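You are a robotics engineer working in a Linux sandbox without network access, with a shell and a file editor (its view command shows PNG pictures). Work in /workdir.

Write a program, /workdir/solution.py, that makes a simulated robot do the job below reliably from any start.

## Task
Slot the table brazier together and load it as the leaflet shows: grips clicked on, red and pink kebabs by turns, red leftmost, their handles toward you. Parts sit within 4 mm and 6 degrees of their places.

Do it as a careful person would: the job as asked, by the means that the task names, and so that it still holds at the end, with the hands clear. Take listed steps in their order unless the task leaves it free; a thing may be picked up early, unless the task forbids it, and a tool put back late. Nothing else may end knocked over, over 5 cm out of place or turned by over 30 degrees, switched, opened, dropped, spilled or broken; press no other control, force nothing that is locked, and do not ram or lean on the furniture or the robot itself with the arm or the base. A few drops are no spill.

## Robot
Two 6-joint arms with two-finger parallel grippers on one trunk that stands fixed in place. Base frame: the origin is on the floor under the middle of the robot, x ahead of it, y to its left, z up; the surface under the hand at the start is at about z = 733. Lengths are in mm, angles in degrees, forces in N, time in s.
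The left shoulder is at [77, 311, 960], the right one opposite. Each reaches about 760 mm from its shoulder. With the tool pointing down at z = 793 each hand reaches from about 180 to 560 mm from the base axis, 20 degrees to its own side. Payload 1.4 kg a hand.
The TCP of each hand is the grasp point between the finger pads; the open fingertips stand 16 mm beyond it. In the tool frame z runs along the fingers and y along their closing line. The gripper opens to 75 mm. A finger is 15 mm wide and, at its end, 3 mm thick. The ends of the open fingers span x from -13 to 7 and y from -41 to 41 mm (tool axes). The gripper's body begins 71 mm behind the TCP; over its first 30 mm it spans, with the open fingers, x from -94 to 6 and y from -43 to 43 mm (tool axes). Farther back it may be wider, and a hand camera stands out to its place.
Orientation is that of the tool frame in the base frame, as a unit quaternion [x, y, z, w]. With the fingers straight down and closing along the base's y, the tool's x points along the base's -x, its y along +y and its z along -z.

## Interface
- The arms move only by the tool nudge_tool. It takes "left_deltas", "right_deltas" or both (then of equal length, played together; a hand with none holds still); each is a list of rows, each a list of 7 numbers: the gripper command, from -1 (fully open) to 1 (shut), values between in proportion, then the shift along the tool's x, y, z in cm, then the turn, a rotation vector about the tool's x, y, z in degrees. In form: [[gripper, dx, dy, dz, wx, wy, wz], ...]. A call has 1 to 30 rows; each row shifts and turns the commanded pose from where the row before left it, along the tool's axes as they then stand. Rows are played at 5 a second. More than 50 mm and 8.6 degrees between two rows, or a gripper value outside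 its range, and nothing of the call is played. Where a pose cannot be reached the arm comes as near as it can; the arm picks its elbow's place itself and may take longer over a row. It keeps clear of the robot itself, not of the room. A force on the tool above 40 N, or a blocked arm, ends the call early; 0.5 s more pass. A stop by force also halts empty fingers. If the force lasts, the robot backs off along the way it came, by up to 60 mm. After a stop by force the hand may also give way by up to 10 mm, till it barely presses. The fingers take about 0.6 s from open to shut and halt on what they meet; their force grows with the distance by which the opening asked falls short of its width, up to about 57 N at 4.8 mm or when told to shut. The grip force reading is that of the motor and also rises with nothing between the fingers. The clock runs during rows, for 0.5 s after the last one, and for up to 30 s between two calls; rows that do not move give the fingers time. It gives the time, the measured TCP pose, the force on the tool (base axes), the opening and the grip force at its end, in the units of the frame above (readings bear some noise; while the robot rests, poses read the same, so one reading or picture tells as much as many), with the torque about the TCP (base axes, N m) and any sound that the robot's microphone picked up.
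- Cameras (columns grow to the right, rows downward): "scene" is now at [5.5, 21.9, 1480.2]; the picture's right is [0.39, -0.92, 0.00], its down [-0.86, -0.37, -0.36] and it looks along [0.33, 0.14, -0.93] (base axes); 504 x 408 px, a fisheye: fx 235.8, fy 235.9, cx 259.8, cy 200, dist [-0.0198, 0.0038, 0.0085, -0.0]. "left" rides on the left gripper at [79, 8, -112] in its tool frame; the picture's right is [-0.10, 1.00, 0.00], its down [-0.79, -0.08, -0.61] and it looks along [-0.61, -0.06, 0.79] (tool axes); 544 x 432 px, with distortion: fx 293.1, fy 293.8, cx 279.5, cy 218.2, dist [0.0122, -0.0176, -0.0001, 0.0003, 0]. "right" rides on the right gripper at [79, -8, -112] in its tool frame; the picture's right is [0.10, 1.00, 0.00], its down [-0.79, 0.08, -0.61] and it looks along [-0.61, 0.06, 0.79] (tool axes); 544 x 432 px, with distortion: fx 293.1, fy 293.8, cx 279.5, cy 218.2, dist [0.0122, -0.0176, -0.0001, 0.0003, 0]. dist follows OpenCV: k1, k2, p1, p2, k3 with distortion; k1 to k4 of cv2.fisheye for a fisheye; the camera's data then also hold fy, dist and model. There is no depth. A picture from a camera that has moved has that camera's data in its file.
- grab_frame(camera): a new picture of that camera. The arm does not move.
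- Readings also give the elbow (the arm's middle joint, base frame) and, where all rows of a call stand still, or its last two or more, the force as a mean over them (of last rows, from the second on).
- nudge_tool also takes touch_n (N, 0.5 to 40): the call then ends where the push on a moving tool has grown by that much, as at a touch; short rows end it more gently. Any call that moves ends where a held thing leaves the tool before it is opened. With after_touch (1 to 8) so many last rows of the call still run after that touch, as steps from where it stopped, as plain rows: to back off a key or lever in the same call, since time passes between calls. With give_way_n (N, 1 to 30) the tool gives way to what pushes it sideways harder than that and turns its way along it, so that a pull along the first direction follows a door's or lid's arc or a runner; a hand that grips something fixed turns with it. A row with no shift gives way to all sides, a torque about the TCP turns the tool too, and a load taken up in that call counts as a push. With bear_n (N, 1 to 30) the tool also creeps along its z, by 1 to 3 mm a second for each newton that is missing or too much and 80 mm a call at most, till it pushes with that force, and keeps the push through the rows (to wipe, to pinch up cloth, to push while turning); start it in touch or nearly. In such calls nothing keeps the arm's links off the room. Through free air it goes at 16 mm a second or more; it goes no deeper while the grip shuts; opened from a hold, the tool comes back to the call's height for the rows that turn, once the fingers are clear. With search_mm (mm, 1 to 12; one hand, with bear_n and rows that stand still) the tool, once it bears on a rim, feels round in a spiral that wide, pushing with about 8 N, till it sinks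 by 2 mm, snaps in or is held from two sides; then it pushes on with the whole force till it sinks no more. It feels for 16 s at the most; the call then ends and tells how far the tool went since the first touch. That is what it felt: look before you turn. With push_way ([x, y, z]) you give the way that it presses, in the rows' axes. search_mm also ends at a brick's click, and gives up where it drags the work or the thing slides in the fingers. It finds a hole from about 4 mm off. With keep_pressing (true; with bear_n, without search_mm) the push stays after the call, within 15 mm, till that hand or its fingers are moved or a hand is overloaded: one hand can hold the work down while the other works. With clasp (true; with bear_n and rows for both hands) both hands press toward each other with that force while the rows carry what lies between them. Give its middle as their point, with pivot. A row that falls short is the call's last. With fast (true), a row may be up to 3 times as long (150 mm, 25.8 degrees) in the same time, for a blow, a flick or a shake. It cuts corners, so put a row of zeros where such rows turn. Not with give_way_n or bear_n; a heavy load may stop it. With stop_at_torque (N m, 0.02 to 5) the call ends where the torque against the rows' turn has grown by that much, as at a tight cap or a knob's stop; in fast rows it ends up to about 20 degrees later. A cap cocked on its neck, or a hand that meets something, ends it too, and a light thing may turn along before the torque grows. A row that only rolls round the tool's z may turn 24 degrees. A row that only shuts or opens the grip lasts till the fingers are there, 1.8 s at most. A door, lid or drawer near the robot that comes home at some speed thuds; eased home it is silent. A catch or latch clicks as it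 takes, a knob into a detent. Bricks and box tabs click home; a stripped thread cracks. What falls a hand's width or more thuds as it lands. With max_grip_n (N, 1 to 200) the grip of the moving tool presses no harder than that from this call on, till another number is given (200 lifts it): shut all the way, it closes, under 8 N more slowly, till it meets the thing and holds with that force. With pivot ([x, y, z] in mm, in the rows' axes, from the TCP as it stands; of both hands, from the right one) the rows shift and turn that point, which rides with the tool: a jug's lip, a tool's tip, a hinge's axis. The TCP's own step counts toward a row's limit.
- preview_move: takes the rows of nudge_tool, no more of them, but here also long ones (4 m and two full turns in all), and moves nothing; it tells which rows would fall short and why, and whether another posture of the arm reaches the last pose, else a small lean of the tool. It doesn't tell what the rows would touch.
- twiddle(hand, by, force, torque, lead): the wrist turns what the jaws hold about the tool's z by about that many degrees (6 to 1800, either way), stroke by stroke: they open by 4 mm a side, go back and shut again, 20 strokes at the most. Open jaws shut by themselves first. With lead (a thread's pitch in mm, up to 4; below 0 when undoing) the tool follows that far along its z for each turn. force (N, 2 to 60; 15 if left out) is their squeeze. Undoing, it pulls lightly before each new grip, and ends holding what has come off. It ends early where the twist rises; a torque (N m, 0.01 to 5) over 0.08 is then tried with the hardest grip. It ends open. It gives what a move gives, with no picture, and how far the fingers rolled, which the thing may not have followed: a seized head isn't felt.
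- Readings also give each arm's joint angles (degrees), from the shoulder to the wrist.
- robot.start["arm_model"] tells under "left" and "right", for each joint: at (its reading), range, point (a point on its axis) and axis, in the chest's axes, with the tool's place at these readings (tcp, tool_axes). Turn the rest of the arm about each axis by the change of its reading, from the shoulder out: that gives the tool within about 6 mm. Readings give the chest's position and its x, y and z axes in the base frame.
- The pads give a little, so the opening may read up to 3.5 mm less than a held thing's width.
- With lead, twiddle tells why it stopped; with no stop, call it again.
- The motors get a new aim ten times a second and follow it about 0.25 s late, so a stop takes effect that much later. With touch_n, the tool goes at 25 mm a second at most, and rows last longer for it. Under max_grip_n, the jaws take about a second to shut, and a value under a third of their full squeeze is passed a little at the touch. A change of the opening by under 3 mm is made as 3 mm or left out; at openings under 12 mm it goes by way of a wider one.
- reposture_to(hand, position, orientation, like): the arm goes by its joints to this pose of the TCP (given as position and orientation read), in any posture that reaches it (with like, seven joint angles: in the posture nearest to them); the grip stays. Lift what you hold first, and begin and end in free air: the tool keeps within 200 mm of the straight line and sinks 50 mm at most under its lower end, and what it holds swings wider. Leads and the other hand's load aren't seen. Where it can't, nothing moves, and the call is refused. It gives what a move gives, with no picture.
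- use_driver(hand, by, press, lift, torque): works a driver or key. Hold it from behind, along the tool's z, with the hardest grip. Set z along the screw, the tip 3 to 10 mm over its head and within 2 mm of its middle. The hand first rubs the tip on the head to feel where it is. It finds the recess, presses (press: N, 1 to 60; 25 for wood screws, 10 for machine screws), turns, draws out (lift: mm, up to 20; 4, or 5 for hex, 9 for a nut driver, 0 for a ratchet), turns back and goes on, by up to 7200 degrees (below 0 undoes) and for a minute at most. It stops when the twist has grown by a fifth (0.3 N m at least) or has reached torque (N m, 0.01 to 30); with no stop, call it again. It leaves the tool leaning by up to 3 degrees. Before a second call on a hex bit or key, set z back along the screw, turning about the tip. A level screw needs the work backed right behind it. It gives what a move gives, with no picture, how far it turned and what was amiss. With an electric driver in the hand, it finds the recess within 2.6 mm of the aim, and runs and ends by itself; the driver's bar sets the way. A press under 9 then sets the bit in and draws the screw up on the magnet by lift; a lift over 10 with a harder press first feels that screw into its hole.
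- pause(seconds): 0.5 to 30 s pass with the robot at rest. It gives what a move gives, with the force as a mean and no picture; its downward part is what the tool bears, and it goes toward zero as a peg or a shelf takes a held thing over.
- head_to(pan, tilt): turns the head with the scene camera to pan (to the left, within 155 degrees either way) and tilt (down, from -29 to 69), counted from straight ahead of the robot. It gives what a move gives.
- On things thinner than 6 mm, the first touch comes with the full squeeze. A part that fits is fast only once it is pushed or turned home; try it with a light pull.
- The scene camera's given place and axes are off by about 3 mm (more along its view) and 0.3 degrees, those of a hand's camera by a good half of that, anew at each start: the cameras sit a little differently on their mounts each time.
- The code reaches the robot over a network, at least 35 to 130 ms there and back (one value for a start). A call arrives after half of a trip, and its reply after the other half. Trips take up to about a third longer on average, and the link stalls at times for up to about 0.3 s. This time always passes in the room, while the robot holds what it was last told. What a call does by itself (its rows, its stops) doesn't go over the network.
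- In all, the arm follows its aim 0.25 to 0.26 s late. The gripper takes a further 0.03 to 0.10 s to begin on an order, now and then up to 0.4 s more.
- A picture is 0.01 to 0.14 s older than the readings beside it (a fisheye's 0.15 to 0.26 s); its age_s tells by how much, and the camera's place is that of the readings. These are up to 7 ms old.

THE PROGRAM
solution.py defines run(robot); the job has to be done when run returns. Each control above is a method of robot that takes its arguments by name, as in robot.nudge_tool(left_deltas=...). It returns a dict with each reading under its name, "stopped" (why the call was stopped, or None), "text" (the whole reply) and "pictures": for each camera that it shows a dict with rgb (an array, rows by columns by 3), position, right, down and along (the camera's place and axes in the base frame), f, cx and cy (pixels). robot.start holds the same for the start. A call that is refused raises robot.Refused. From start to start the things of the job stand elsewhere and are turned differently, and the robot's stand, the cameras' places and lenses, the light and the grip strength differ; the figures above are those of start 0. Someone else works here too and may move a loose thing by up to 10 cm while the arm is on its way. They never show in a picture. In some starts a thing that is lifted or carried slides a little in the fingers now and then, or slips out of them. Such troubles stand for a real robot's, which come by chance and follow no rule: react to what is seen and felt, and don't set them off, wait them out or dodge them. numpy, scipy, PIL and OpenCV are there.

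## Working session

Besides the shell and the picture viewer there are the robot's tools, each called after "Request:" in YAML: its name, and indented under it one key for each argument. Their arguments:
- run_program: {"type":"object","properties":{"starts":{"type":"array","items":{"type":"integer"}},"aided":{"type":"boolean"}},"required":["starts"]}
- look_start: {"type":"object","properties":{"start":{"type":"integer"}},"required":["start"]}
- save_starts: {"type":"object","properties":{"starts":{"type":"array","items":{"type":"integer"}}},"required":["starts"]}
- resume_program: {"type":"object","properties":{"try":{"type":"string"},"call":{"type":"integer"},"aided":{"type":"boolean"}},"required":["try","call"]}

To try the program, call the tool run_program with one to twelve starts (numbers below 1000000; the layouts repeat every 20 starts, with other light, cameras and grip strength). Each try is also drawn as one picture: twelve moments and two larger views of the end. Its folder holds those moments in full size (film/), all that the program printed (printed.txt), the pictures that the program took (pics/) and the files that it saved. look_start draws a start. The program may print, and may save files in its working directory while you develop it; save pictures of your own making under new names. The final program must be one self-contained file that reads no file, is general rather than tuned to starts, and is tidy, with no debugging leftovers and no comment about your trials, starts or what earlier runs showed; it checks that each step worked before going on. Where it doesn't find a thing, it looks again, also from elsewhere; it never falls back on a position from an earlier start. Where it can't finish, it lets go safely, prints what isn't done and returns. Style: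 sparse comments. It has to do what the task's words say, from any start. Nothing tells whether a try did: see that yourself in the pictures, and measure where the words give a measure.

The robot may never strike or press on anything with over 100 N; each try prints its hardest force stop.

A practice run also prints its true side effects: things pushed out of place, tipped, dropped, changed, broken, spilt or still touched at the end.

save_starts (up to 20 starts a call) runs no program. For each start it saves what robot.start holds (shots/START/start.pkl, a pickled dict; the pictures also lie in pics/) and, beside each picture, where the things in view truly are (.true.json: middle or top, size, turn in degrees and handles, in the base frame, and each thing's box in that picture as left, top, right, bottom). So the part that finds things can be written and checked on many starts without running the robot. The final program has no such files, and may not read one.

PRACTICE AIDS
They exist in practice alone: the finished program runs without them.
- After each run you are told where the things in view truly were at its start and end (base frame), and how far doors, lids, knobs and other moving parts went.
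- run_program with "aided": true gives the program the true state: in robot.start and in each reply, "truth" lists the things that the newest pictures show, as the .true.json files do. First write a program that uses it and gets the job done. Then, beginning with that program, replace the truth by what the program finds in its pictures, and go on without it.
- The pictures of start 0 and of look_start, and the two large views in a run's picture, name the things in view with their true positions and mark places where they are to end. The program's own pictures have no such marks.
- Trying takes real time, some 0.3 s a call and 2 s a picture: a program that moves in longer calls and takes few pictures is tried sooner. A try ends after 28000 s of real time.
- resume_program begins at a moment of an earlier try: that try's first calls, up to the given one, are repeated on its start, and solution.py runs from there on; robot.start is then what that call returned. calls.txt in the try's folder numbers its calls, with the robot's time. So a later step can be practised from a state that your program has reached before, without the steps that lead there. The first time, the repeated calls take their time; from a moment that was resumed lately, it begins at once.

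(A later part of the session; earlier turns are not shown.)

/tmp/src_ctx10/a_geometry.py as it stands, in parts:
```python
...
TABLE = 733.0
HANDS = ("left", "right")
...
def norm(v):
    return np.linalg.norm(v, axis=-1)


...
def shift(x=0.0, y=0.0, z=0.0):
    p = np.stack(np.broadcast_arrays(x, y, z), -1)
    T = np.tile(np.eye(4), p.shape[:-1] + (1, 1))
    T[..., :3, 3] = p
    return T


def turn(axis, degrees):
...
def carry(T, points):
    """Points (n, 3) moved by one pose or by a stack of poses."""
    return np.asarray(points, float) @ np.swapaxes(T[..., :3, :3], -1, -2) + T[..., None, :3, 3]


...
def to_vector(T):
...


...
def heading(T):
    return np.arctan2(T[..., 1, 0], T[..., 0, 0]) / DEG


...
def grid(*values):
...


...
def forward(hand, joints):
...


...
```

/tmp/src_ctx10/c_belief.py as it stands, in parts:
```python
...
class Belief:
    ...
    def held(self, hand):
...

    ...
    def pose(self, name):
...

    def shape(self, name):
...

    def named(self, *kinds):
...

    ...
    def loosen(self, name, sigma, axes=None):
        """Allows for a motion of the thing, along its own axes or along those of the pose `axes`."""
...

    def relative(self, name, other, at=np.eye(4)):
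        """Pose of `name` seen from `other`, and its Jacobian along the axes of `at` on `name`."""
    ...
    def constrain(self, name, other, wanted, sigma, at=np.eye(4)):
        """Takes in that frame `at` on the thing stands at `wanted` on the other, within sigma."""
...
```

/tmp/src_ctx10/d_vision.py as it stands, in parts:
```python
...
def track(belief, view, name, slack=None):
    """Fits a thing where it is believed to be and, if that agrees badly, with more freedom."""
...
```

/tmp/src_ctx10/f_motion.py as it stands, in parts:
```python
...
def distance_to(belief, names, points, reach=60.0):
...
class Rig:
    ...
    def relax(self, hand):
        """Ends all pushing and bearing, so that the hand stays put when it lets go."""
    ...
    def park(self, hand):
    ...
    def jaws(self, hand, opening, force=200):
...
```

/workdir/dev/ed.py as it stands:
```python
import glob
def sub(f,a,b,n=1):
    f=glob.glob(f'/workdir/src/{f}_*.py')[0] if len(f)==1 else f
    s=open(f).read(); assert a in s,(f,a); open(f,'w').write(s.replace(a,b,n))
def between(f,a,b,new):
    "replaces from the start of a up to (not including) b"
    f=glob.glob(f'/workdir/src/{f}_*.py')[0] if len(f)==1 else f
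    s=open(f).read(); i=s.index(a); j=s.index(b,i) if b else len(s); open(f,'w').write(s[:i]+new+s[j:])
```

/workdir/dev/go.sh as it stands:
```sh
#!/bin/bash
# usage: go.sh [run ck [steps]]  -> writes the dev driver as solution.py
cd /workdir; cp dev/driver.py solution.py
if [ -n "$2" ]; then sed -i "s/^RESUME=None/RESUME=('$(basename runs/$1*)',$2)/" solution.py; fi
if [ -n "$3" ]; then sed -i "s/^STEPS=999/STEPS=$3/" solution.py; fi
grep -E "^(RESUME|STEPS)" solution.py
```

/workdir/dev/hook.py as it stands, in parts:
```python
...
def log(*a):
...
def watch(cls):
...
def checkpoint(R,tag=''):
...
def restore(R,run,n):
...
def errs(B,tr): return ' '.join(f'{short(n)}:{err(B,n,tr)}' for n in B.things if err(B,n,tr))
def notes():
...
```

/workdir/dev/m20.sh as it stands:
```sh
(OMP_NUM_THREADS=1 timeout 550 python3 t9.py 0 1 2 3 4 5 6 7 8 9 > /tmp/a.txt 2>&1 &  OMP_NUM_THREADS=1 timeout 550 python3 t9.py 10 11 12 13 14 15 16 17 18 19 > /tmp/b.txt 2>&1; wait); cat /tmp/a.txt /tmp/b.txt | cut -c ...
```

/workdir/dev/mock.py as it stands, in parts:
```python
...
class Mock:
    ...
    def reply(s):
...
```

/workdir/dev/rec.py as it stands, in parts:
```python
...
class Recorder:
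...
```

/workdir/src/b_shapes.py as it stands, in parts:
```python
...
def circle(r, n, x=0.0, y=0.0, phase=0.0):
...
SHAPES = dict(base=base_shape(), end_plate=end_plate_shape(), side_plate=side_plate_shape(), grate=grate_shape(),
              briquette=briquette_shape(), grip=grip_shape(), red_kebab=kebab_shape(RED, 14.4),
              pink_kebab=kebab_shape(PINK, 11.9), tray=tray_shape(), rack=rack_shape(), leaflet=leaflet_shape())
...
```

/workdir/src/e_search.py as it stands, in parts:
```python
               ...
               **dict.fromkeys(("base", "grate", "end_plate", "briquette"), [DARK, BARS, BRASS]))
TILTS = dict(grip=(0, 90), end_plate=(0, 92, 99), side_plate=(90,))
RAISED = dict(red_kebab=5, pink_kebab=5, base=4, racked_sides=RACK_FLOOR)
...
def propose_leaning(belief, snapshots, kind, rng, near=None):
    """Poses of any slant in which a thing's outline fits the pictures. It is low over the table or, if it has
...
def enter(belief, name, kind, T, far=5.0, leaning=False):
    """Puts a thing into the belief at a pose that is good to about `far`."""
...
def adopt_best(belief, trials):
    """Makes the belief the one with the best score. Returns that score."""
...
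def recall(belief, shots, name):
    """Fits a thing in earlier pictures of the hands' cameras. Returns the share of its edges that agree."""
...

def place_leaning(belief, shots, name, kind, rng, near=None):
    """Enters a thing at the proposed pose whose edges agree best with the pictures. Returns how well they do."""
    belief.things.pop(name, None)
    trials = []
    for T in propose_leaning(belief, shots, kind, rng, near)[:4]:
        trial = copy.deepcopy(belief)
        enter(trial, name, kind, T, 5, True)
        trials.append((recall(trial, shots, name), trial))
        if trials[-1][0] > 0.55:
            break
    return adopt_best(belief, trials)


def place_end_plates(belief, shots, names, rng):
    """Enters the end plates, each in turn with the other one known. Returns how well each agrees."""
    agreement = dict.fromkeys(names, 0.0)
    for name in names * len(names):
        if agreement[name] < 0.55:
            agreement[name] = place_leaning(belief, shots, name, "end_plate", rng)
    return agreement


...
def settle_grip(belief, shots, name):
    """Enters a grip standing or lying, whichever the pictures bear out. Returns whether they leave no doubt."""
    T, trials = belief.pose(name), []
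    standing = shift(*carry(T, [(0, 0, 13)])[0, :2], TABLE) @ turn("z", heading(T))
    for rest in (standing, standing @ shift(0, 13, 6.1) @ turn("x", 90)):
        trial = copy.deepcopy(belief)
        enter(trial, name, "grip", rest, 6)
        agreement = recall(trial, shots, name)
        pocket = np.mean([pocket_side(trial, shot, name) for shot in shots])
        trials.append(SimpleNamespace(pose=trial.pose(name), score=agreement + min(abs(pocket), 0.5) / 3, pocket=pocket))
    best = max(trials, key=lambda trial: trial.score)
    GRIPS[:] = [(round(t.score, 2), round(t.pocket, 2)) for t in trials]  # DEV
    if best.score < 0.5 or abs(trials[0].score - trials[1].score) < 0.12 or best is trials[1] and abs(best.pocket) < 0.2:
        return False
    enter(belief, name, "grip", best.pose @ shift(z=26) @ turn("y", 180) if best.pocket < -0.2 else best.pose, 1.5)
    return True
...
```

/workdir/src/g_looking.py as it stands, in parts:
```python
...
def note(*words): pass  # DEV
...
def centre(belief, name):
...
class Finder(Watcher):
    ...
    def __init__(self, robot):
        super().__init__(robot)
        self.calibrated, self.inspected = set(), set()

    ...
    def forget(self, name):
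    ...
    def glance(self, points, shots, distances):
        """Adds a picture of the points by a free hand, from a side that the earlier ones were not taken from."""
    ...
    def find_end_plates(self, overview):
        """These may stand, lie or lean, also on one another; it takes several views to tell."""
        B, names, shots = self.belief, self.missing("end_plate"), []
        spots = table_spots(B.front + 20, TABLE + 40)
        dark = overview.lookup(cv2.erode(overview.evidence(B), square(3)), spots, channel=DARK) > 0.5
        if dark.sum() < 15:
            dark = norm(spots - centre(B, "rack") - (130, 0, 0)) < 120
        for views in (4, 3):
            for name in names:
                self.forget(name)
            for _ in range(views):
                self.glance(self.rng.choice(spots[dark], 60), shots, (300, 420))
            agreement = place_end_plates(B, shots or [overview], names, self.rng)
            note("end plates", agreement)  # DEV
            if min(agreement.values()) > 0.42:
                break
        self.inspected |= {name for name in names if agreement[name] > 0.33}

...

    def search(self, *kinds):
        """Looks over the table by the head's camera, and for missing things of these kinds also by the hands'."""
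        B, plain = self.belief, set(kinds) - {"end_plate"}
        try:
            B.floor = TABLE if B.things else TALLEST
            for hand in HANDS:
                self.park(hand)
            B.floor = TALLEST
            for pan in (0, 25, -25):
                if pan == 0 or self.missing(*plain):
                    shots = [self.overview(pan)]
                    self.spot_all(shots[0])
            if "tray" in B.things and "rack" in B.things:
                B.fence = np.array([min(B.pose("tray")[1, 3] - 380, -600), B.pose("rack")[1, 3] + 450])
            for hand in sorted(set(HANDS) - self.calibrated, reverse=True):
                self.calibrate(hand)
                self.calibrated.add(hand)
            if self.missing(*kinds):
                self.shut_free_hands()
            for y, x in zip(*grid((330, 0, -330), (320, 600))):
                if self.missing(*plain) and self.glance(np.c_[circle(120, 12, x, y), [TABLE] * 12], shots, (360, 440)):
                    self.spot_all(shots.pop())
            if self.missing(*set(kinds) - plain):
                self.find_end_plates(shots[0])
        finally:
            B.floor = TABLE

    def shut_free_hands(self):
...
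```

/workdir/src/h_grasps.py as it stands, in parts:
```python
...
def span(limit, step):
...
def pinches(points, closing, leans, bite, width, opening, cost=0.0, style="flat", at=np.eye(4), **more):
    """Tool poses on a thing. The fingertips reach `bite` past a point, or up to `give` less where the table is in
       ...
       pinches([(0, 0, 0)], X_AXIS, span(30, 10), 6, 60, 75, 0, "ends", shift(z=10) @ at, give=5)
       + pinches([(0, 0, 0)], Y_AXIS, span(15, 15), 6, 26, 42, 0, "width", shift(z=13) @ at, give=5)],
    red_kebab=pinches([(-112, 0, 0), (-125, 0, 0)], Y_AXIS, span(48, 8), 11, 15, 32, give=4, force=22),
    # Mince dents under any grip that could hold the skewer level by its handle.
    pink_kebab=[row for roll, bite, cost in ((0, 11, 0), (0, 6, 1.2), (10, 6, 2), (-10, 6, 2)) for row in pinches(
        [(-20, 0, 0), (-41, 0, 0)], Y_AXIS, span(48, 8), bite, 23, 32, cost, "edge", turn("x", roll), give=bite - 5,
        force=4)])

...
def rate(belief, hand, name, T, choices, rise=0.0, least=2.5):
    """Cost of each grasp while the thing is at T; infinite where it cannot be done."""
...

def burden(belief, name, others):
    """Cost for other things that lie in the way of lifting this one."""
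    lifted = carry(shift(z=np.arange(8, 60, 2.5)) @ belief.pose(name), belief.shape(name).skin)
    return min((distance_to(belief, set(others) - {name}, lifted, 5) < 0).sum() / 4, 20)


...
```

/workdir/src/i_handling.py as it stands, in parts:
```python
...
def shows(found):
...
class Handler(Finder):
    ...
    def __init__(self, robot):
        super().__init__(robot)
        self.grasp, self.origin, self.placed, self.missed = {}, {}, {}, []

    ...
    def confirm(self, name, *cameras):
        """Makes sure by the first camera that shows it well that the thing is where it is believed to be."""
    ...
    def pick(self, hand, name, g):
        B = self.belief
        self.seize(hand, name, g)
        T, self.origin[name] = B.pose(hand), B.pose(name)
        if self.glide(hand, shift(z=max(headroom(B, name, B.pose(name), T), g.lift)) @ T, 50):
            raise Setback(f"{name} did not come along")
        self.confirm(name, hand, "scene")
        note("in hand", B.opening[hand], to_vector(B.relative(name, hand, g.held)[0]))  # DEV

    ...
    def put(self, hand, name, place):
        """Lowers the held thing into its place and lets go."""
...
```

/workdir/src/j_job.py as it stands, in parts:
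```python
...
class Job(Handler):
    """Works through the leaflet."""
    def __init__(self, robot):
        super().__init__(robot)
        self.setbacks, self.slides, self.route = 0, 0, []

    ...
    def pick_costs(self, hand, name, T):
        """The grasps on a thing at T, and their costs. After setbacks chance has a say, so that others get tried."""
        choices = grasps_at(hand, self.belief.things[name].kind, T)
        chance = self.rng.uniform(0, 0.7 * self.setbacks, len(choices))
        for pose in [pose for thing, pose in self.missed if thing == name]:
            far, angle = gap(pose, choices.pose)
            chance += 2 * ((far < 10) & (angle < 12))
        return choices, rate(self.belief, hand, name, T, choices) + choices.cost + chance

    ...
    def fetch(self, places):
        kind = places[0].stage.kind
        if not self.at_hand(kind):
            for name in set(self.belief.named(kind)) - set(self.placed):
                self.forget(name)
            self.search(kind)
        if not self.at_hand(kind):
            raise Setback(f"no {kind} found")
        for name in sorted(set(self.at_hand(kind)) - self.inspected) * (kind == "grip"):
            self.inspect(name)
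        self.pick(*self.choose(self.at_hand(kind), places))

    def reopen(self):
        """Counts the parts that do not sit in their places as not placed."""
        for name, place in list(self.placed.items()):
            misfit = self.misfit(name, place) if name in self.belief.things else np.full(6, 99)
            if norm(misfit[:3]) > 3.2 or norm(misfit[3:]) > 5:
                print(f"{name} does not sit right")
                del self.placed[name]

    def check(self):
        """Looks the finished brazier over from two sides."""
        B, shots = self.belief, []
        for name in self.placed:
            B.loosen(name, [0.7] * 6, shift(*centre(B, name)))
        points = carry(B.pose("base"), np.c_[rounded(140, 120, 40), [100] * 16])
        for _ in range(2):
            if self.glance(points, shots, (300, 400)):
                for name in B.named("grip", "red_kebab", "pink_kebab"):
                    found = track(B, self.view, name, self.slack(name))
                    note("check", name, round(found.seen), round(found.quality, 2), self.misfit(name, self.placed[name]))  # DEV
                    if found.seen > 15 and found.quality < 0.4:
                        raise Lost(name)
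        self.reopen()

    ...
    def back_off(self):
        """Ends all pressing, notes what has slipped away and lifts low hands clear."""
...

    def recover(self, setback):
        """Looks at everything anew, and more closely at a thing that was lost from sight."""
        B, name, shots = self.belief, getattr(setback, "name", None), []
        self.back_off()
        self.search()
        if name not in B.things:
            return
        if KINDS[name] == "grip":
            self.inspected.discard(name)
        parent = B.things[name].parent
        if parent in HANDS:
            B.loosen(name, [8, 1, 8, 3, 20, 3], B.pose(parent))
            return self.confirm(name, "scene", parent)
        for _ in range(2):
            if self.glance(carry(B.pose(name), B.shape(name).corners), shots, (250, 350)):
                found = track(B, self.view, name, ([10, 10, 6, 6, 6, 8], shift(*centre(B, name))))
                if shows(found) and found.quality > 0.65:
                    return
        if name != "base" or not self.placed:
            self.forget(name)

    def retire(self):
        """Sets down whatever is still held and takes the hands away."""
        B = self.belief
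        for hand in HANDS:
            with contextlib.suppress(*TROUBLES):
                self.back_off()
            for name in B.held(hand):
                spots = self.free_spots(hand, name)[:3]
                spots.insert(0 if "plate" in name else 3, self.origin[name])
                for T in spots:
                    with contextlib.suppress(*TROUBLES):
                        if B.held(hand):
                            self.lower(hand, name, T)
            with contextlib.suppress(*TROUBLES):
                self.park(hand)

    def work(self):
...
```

```bash
cd /workdir/dev; python3 - <<'EOF'
from ed import *
between('e','def place_leaning(','def place_end_plates','''def place_leaning(belief, shots, name, kind, rng, near=None, likely=()):
    """Enters a thing at the likely or proposed pose whose edges agree best with the pictures. Returns how well."""
    belief.things.pop(name, None)
    trials = []
    for T in [*likely, *propose_leaning(belief, shots, kind, rng, near)[:4]]:
        trial = copy.deepcopy(belief)
        enter(trial, name, kind, T, 5, True)
        trials.append((recall(trial, shots, name), trial))
        TRIALS.append((trial.pose(name), trials[-1][0]))  # DEV
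        if trials[-1][0] > (0.55 if near is None else 0.75):
            break
    return adopt_best(belief, trials)
TRIALS=[]  # DEV


''')
sub('e','side_plate=(90,))','side_plate=(0, 90))')
sub('g','''    def search(self, *kinds):
        """Looks over the table by the head's camera, and for missing things of these kinds also by the hands'."""
        B, plain = self.belief, set(kinds) - {"end_plate"}
        try:
            B.floor = TABLE if B.things else TALLEST
            for hand in HANDS:
                self.park(hand)
            B.floor = TALLEST
            for pan''','''    @contextlib.contextmanager
    def keeping_high(self):
        """Parks the hands, and from then on keeps them above whatever may stand on the table unseen."""
        B = self.belief
        try:
            B.floor = TABLE if B.things else TALLEST
            for hand in HANDS:
                self.park(hand)
            B.floor = TALLEST
            yield
        finally:
            B.floor = TABLE

    def find_fallen(self, name, near, likely):
        """Looks from above for a thing that fell at a point; it may have landed on anything, in any pose."""
        B, shots, kind = self.belief, [], KINDS[name]
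        points = np.c_[circle(SHAPES[kind].radius / 2 + 60, 12, *near[:2]), [TABLE + 40] * 12]
        with self.keeping_high():
            self.shut_free_hands()
            for views, least in ((3, 0.6), (2, 0.45)):
                for _ in range(views):
                    self.glance(points, shots, (280, 380))
                agreement = place_leaning(B, shots, name, kind, self.rng, near, likely) if shots else 0
                note("fallen", name, near, len(shots), [f"{to_vector(T).round()} {a:.2f}" for T, a in TRIALS]); TRIALS.clear()  # DEV
                if agreement > least:
                    return self.inspected.update([name] * (kind == "end_plate"))
                self.forget(name)

    def search(self, *kinds):
        """Looks over the table by the head's camera, and for missing things of these kinds also by the hands'."""
        B, plain = self.belief, set(kinds) - {"end_plate"}
        with self.keeping_high():
            for pan''')
sub('g','''                self.find_end_plates(shots[0])
        finally:
            B.floor = TABLE
''','''                self.find_end_plates(shots[0])
''')
sub('g','''            note("end plates", agreement)  # DEV''','''            note("end plates", agreement); TRIALS.clear()  # DEV''')
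sub('j','self.setbacks, self.slides, self.route = 0, 0, []','self.setbacks, self.slides, self.route, self.fallen = 0, 0, [], {}')
sub('j','''                self.forget(name)
                self.relax(hand)''','''                self.fallen[name] = centre(B, name)
                self.forget(name)
                self.relax(hand)''')
sub('j','''        self.back_off()
        self.search()
''','''        self.back_off()
        for fallen in sorted(set(self.fallen) - set(B.things)):
            near, origin = self.fallen[fallen], self.origin[fallen]
            below = norm((carry(origin, [SHAPES[KINDS[fallen]].middle])[0] - near)[:2]) < 60
            self.find_fallen(fallen, near, [origin] * int(below))
        self.search()
''')
between('j','    def reopen(self):','    def check(self):','''    def sits(self, name):
        misfit = self.misfit(name, self.placed[name]) if name in self.belief.things else np.full(6, 99)
        return norm(misfit[:3]) < 3.2 and norm(misfit[3:]) < 5

    def reconsider(self, name):
        """Settles by pictures from two sides whether a part is off its place or only seemed to be."""
        B, place, shots = self.belief, self.placed[name], []
        B.loosen(name, [2] * 6, shift(*centre(B, name)))
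        for _ in range(2):
            self.glance(carry(B.pose(name), B.shape(name).corners), shots, (230, 330))
        seated = copy.deepcopy(B)
        seated.constrain(name, place.on, place.pose, [0.01] * 6)
        seated.loosen(name, [0.6] * 6)
        trials = [(recall(seated, shots, name) + 0.06, seated), (recall(B, shots, name), B)]
        note("reconsider", name, [round(t[0], 2) for t in trials], self.misfit(name, place))  # DEV
        adopt_best(B, trials)

    def reopen(self):
        """Counts the parts that do not sit in their places as not placed."""
        for name in list(self.placed):
            if name in self.belief.things and not self.sits(name):
                self.reconsider(name)
            if not self.sits(name):
                print(f"{name} does not sit right")
                del self.placed[name]

''')
sub('j','''        seated.constrain(name, place.on, place.pose, [0.01] * 6)
        seated.loosen(name, [0.6] * 6)
''','''        seated.put(name, KINDS[name], B.relative(place.on, "base")[0] @ place.pose, [0.6] * 6, "base")
''')
EOF
grep -n "place.on\b" ../src/j_job.py | head; grep -n "^import\|^from" ../src/a_geometry.py; grep -n "def circle" -A4 ../src/b_shapes.py
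```

```text
171:            T = shift(z=1.5 * max(place.stage.steps[-1], 0)) @ B.pose(place.on) @ place.pose
335:        seated.put(name, KINDS[name], B.relative(place.on, "base")[0] @ place.pose, [0.6] * 6, "base")
2:import contextlib
3:import copy
4:import functools
5:import itertools
6:from types import SimpleNamespace
8:import cv2
9:import numpy as np
10:from scipy.sparse import coo_matrix
11:from scipy.sparse.csgraph import dijkstra
12:from scipy.spatial import ConvexHull
13:from scipy.spatial.transform import Rotation
94:def circle(r, n, x=0.0, y=0.0, phase=0.0):
95-    t = (phase + np.arange(n) * 360 / n) * DEG
96-    return np.c_[x + r * np.cos(t), y + r * np.sin(t)]
97-
98-
```

```bash
cd /workdir/dev; python3 - <<'EOF'
from ed import *
sub('j','self.setbacks, self.slides, self.route, self.fallen = 0, 0, [], {}','self.setbacks, self.slides, self.route = 0, 0, []')
sub('j','''                self.fallen[name] = centre(B, name)
''','''                self.fallen[name] = B.pose(name)
''')
sub('i','self.grasp, self.origin, self.placed, self.missed = {}, {}, {}, []','self.grasp, self.placed, self.missed = {}, {}, []')
sub('i','''        T, self.origin[name] = B.pose(hand), B.pose(name)
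''','''        T, self.origin[name] = B.pose(hand), B.pose(name)
        self.fallen.pop(name, None)
''')
sub('g','self.calibrated, self.inspected = set(), set()','self.calibrated, self.inspected, self.origin, self.fallen = set(), set(), {}, {}')
between('g','    def find_fallen(','    def search(','''    def find_fallen(self, name):
        """Looks from above around where a thing was last; it may have landed on anything, in any pose."""
        B, shots, kind, last = self.belief, [], KINDS[name], self.fallen[name]
        near = carry(last, [SHAPES[kind].middle])[0]
        likely = [T for T in (self.origin.get(name, last), last) if norm((T - last)[:2, 3]) < 60]
        points = np.c_[circle(SHAPES[kind].radius / 2 + 60, 12, *near[:2]), [TABLE + 40] * 12]
        with self.keeping_high():
            self.shut_free_hands()
            for views, least in ((3, 0.6), (2, 0.45)):
                for _ in range(views):
                    self.glance(points, shots, (280, 380))
                agreement = place_leaning(B, shots, name, kind, self.rng, near, likely) if shots else 0
                note("fallen", name, near, len(shots), *[f"{to_vector(T).round()} {a:.2f}" for T, a in TRIALS]); TRIALS.clear()  # DEV
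                if agreement > least:
                    return self.inspected.update([name] * (kind == "end_plate"))
                self.forget(name)

''')
between('j','    def recover(self','    def retire(','''    def recover(self, setback):
        """Looks at everything anew, and more closely at a thing that fell or was lost from sight."""
        B, name, shots = self.belief, getattr(setback, "name", None), []
        self.back_off()
        for fallen in sorted(set(self.fallen) - set(B.things)):
            self.find_fallen(fallen)
        self.search()
        if name not in B.things:
            return
        if KINDS[name] == "grip":
            self.inspected.discard(name)
        parent = B.things[name].parent
        if parent in HANDS:
            B.loosen(name, [8, 1, 8, 3, 20, 3], B.pose(parent))
            return self.confirm(name, "scene", parent)
        for _ in range(2):
            if self.glance(carry(B.pose(name), B.shape(name).corners), shots, (250, 350)):
                found = track(B, self.view, name, ([10, 10, 6, 6, 6, 8], shift(*centre(B, name))))
                if shows(found) and found.quality > 0.65:
                    return
        if name != "base":
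            self.fallen[name] = B.pose(name)
            self.forget(name)
            self.find_fallen(name)
        elif not self.placed:
            self.forget(name)

''')
sub('e','''    standing = shift(*carry(T, [(0, 0, 13)])[0, :2], TABLE) @ turn("z", heading(T))
''','''    low = carry(T, SHAPES["grip"].corners)[:, 2].min()
    standing = shift(*carry(T, [(0, 0, 13)])[0, :2], low if low > TABLE + 3 else TABLE) @ turn("z", heading(T))
''')
sub('h','''+ pinches([(0, 0, 0)], Y_AXIS, span(15, 15), 6, 26, 42, 0, "width", shift(z=13) @ at, give=5)],''','''+ pinches([(0, 0, 0)], Y_AXIS, span(15, 15), 6, 26, 42, 0, "width", shift(z=13) @ at, give=5)]
    + pinches([(0, 0, 0)], X_AXIS, span(40, 10), 8, 60, 75, 2, "ends", shift(z=6) @ turn("x", 180)),''')
sub('h','''    red_kebab=pinches([(-112, 0, 0), (-125, 0, 0)], Y_AXIS, span(48, 8), 11, 15, 32, give=4, force=22),
''','''    red_kebab=pinches([(-112, 0, 0), (-125, 0, 0)], Y_AXIS, span(48, 8), 11, 16.5, 32, give=4, force=22)
    + [row for bite, cost in ((9, 4), (1, 5)) for row in pinches(
        [(-20, 0, 0), (-41, 0, 0)], Y_AXIS, span(48, 12), bite, 28, 40, cost, "edge", force=6)],
''')
sub('h','''for roll, bite, cost in ((0, 11, 0), (0, 6, 1.2), (10, 6, 2), (-10, 6, 2)) for row in pinches(
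        [(-20, 0, 0), (-41, 0, 0)], Y_AXIS, span(48, 8), bite, 23, 32, cost, "edge", turn("x", roll), give=bite - 5,
        force=4)])''','''for roll, bite, cost in ((0, 11, 0), (0, 6, 1.2), (10, 6, 2), (-10, 6, 2), (0, 1, 5))
                for row in pinches([(-20, 0, 0), (-41, 0, 0)], Y_AXIS, span(48, 8), bite, 23, 32, cost, "edge",
                                   turn("x", roll), give=max(bite - 5, 0), force=4)])''')
sub('h','''def burden(belief''','''def straddles(belief, names, tools, openings):
    """Whether a rim of one of the named things would come between the fingertips."""
    tips = np.column_stack(grid((-5.5, 6.5), np.linspace(-0.55, 0.55, 25), 16))
    tips = np.einsum("nij,npj->npi", tools[:, :3, :3], tips * (1 + np.outer(openings - 1, Y_AXIS))[:, None])
    return distance_to(belief, names, tips + tools[:, None, :3, 3] + 2 * UP, 5).min(1) < 0


def burden(belief''')
sub('j','''        return choices, rate(self.belief, hand, name, T, choices) + choices.cost + chance''','''        chance[straddles(self.belief, self.belief.named("tray", "base"), T @ choices.pose, choices.opening)] = np.inf
        return choices, rate(self.belief, hand, name, T, choices) + choices.cost + chance''')
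EOF
cat > driver.py <<'EOF'
import sys,os; sys.path[:0]=['/workdir/src','/workdir/dev']
import traceback
from j_job import *
from hook import *
notes(); watch(Watcher)
RESUME=None
STEPS=999
DROPS={}
class Dev(Job):
    steps=0; doom=None; tested=set(); dice=np.random.default_rng(int(os.getcwd().split('start')[-1])+1000*int(os.getcwd().split('/')[-1][:3]))
    def step(s):
        checkpoint(s,' '.join(map(short,list(s.placed)[-1:]))+f" clock {s.reply['clock']:.0f} "+(errs(s.belief,s.robot.truth) if s.robot.truth else ''))
        Dev.steps+=1
        if Dev.steps>STEPS: raise KeyboardInterrupt
        return Job.step(s)
    def seize(s,hand,name,g):
        Dev.doom=None; Job.seize(s,hand,name,g)
        if name not in Dev.tested and Dev.dice.random()<DROPS.get(KINDS[name],0):
            Dev.doom=30. if Dev.dice.random()<0.3 else Dev.dice.uniform(80,380)
        Dev.tested.add(name)
    def play(s,hand,commands,**o):
        B=s.belief
        if Dev.doom is not None and B.held(hand) and commands.any():
            P=forward(hand,commands); way=np.r_[0,np.cumsum(gap(P[:-1],P[1:])[0])]
            if way[-1]>Dev.doom:
                k=int(np.searchsorted(way,Dev.doom)); Dev.doom=None
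                Job.play(s,hand,commands[:k+1],**o); s.command[hand]=commands[k]; s.aim[hand]=B.joints[hand]
                log('    DROP',B.held(hand),centre(B,B.held(hand)[0]))
                s.jaws(hand,min(75,B.opening[hand]+30)); s.jaws(hand,0,6)
                return 'the held thing left the tool'
            Dev.doom-=way[-1]
        return Job.play(s,hand,commands,**o)
def run(robot):
    R=Dev(Recorder(robot))
    if RESUME: restore(R,*RESUME)
    try: R.work()
    except KeyboardInterrupt: pass
    except Exception: log(traceback.format_exc())
    checkpoint(R,'end')
EOF
cat >> go.sh <<'EOF'
if [ -n "$DROPS" ]; then sed -i "s/^DROPS={}/DROPS=dict($DROPS)/" solution.py; grep ^DROPS solution.py; fi
EOF
bash m20.sh
```

```text
0 [484.1  69.8] 2 L_L0 LR1 L0 L1 L0 L0 L1 RL0 RL1 R0 R1 R2 R0 R1 R2  calls 316 pics 89 14s
1 [467.2 -65.8] 0 R_R_R_R_L0 LR1 L0 L1 L0 R0 R1 R0 LR1 R0 R1 R2 R0 R1 R2  calls 354 pics 95 27s
2 [454.  22.] -1 L0 LR1 L0 L1 L0 L0 R1 RL0 R1 R0 R1 R2 R0 R1 R2  calls 282 pics 83 14s
3 [497.6  75.2] 5 L_L0 LR1 L0 L1 L0 L0 L1 RL0 R_LR1 R0 R1 R2 R0 R1 R2  calls 345 pics 93 17s
4 [480.8  82.4] 4 R_L0 LR1 L0 L1 L0 L0 L1 R_RL0 R_LR1 L0 R1 R2 R0 R1 R2  calls 352 pics 97 22s
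5 [475.2  13.2] -1 R_L0 LR1 L0 L1 L0 L0 R1 RL0 RL1 R0 R1 R2 R0 R1 R2  calls 328 pics 89 17s
6 [488.  82.] -1 L0 LR1 L0 L1 L0 L0 L1 RL0 RL1 L0 R1 R2 R0 R1 R2  calls 302 pics 87 14s
7 [469.2 121.4] 12 L_L_L0 L1 L0 L1 L0 L0 L_L1 L_RL0 R_LR1 L0 R1 R2 R0 R1 R2  calls 349 pics 99 32s
8 [487.5  15.9] 2 R_L0 LR1 L0 L1 L0 L0 R1 RL0 LR1 R0 R1 R2 R0 R1 R2  calls 310 pics 89 15s
9 [483.6  47.4] 2 R_L_R_L0 LR1 L0 L1 L0 L0 R1 RL0 RL_R1 R0 R1 R2 R0 R1 R2  calls 364 pics 99 25s
10 [463.5  87.9] 2 L_L0 L1 L0 L1 L0 L0 L1 RL0 LR1 L0 R1 R2 R0 R1 R2  calls 291 pics 85 15s
11 [496.8  77.4] 5 L_L_L0 LR1 L0 L1 L0 L0 L1 L0 LR1 R0 R1 R2 R0 R1 R2  calls 322 pics 89 21s
12 [425.9  25.1] 12 L_L_L0 LR1 L0 L1 L0 L0 R1 RL0 R_LR1 R0 R1 R2 R0 R1 R2  calls 327 pics 95 20s
13 [483.8  76.2] 4 L_L0 LR1 L0 L1 L0 L0 L1 L0 R_LR1 R0 R1 R2 R0 R1 R2  calls 311 pics 89 18s
14 [500.3  85.8] 7 L_L0 L1 L0 L1 L0 L0 L1 L0 RL1 L0 R1 R2 R0 R1 R2  calls 310 pics 81 13s
15 [492.4  60. ] 13 L_L_L_L0 LR1 L0 L1 L0 L0 L1 RL0 R1 R0 R1 R2 R0 R1 R2  calls 352 pics 89 18s
16 [491.4  64.7] 11 R_L_LRL0 LR1 L0 L1 L0 L0 L1 L0 R1 R0 R1 R2 R0 R1 R2  calls 339 pics 93 22s
17 [491.  90.] 4 LRL0 LR1 L0 L1 L0 L0 L1 R_RL0 R_LR1 L0 R1 R2 R0 R1 R2  calls 363 pics 103 20s
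18 [465.5  10.4] -1 L_R_L_L_R_L0 LR1 L0 L1 L0 L0 R1 RL0 R1 R0 R1 R2 R0 R1 R2  calls 359 pics 99 32s
19 [487.2  42.7] 2 R_L_L0 LR1 L0 L1 L0 L0 R1 RL0 R1 R0 R1 R2 R0 R1 R2  calls 329 pics 89 22s
```

```bash
cd /workdir; DROPS="end_plate=0.15,grate=0.3,briquette=0.5,grip=0.35,red_kebab=0.45,pink_kebab=0.45" bash dev/go.sh
```

```text
RESUME=None
STEPS=999
DROPS=dict(end_plate=0.15,grate=0.3,briquette=0.5,grip=0.35,red_kebab=0.45,pink_kebab=0.45)
```

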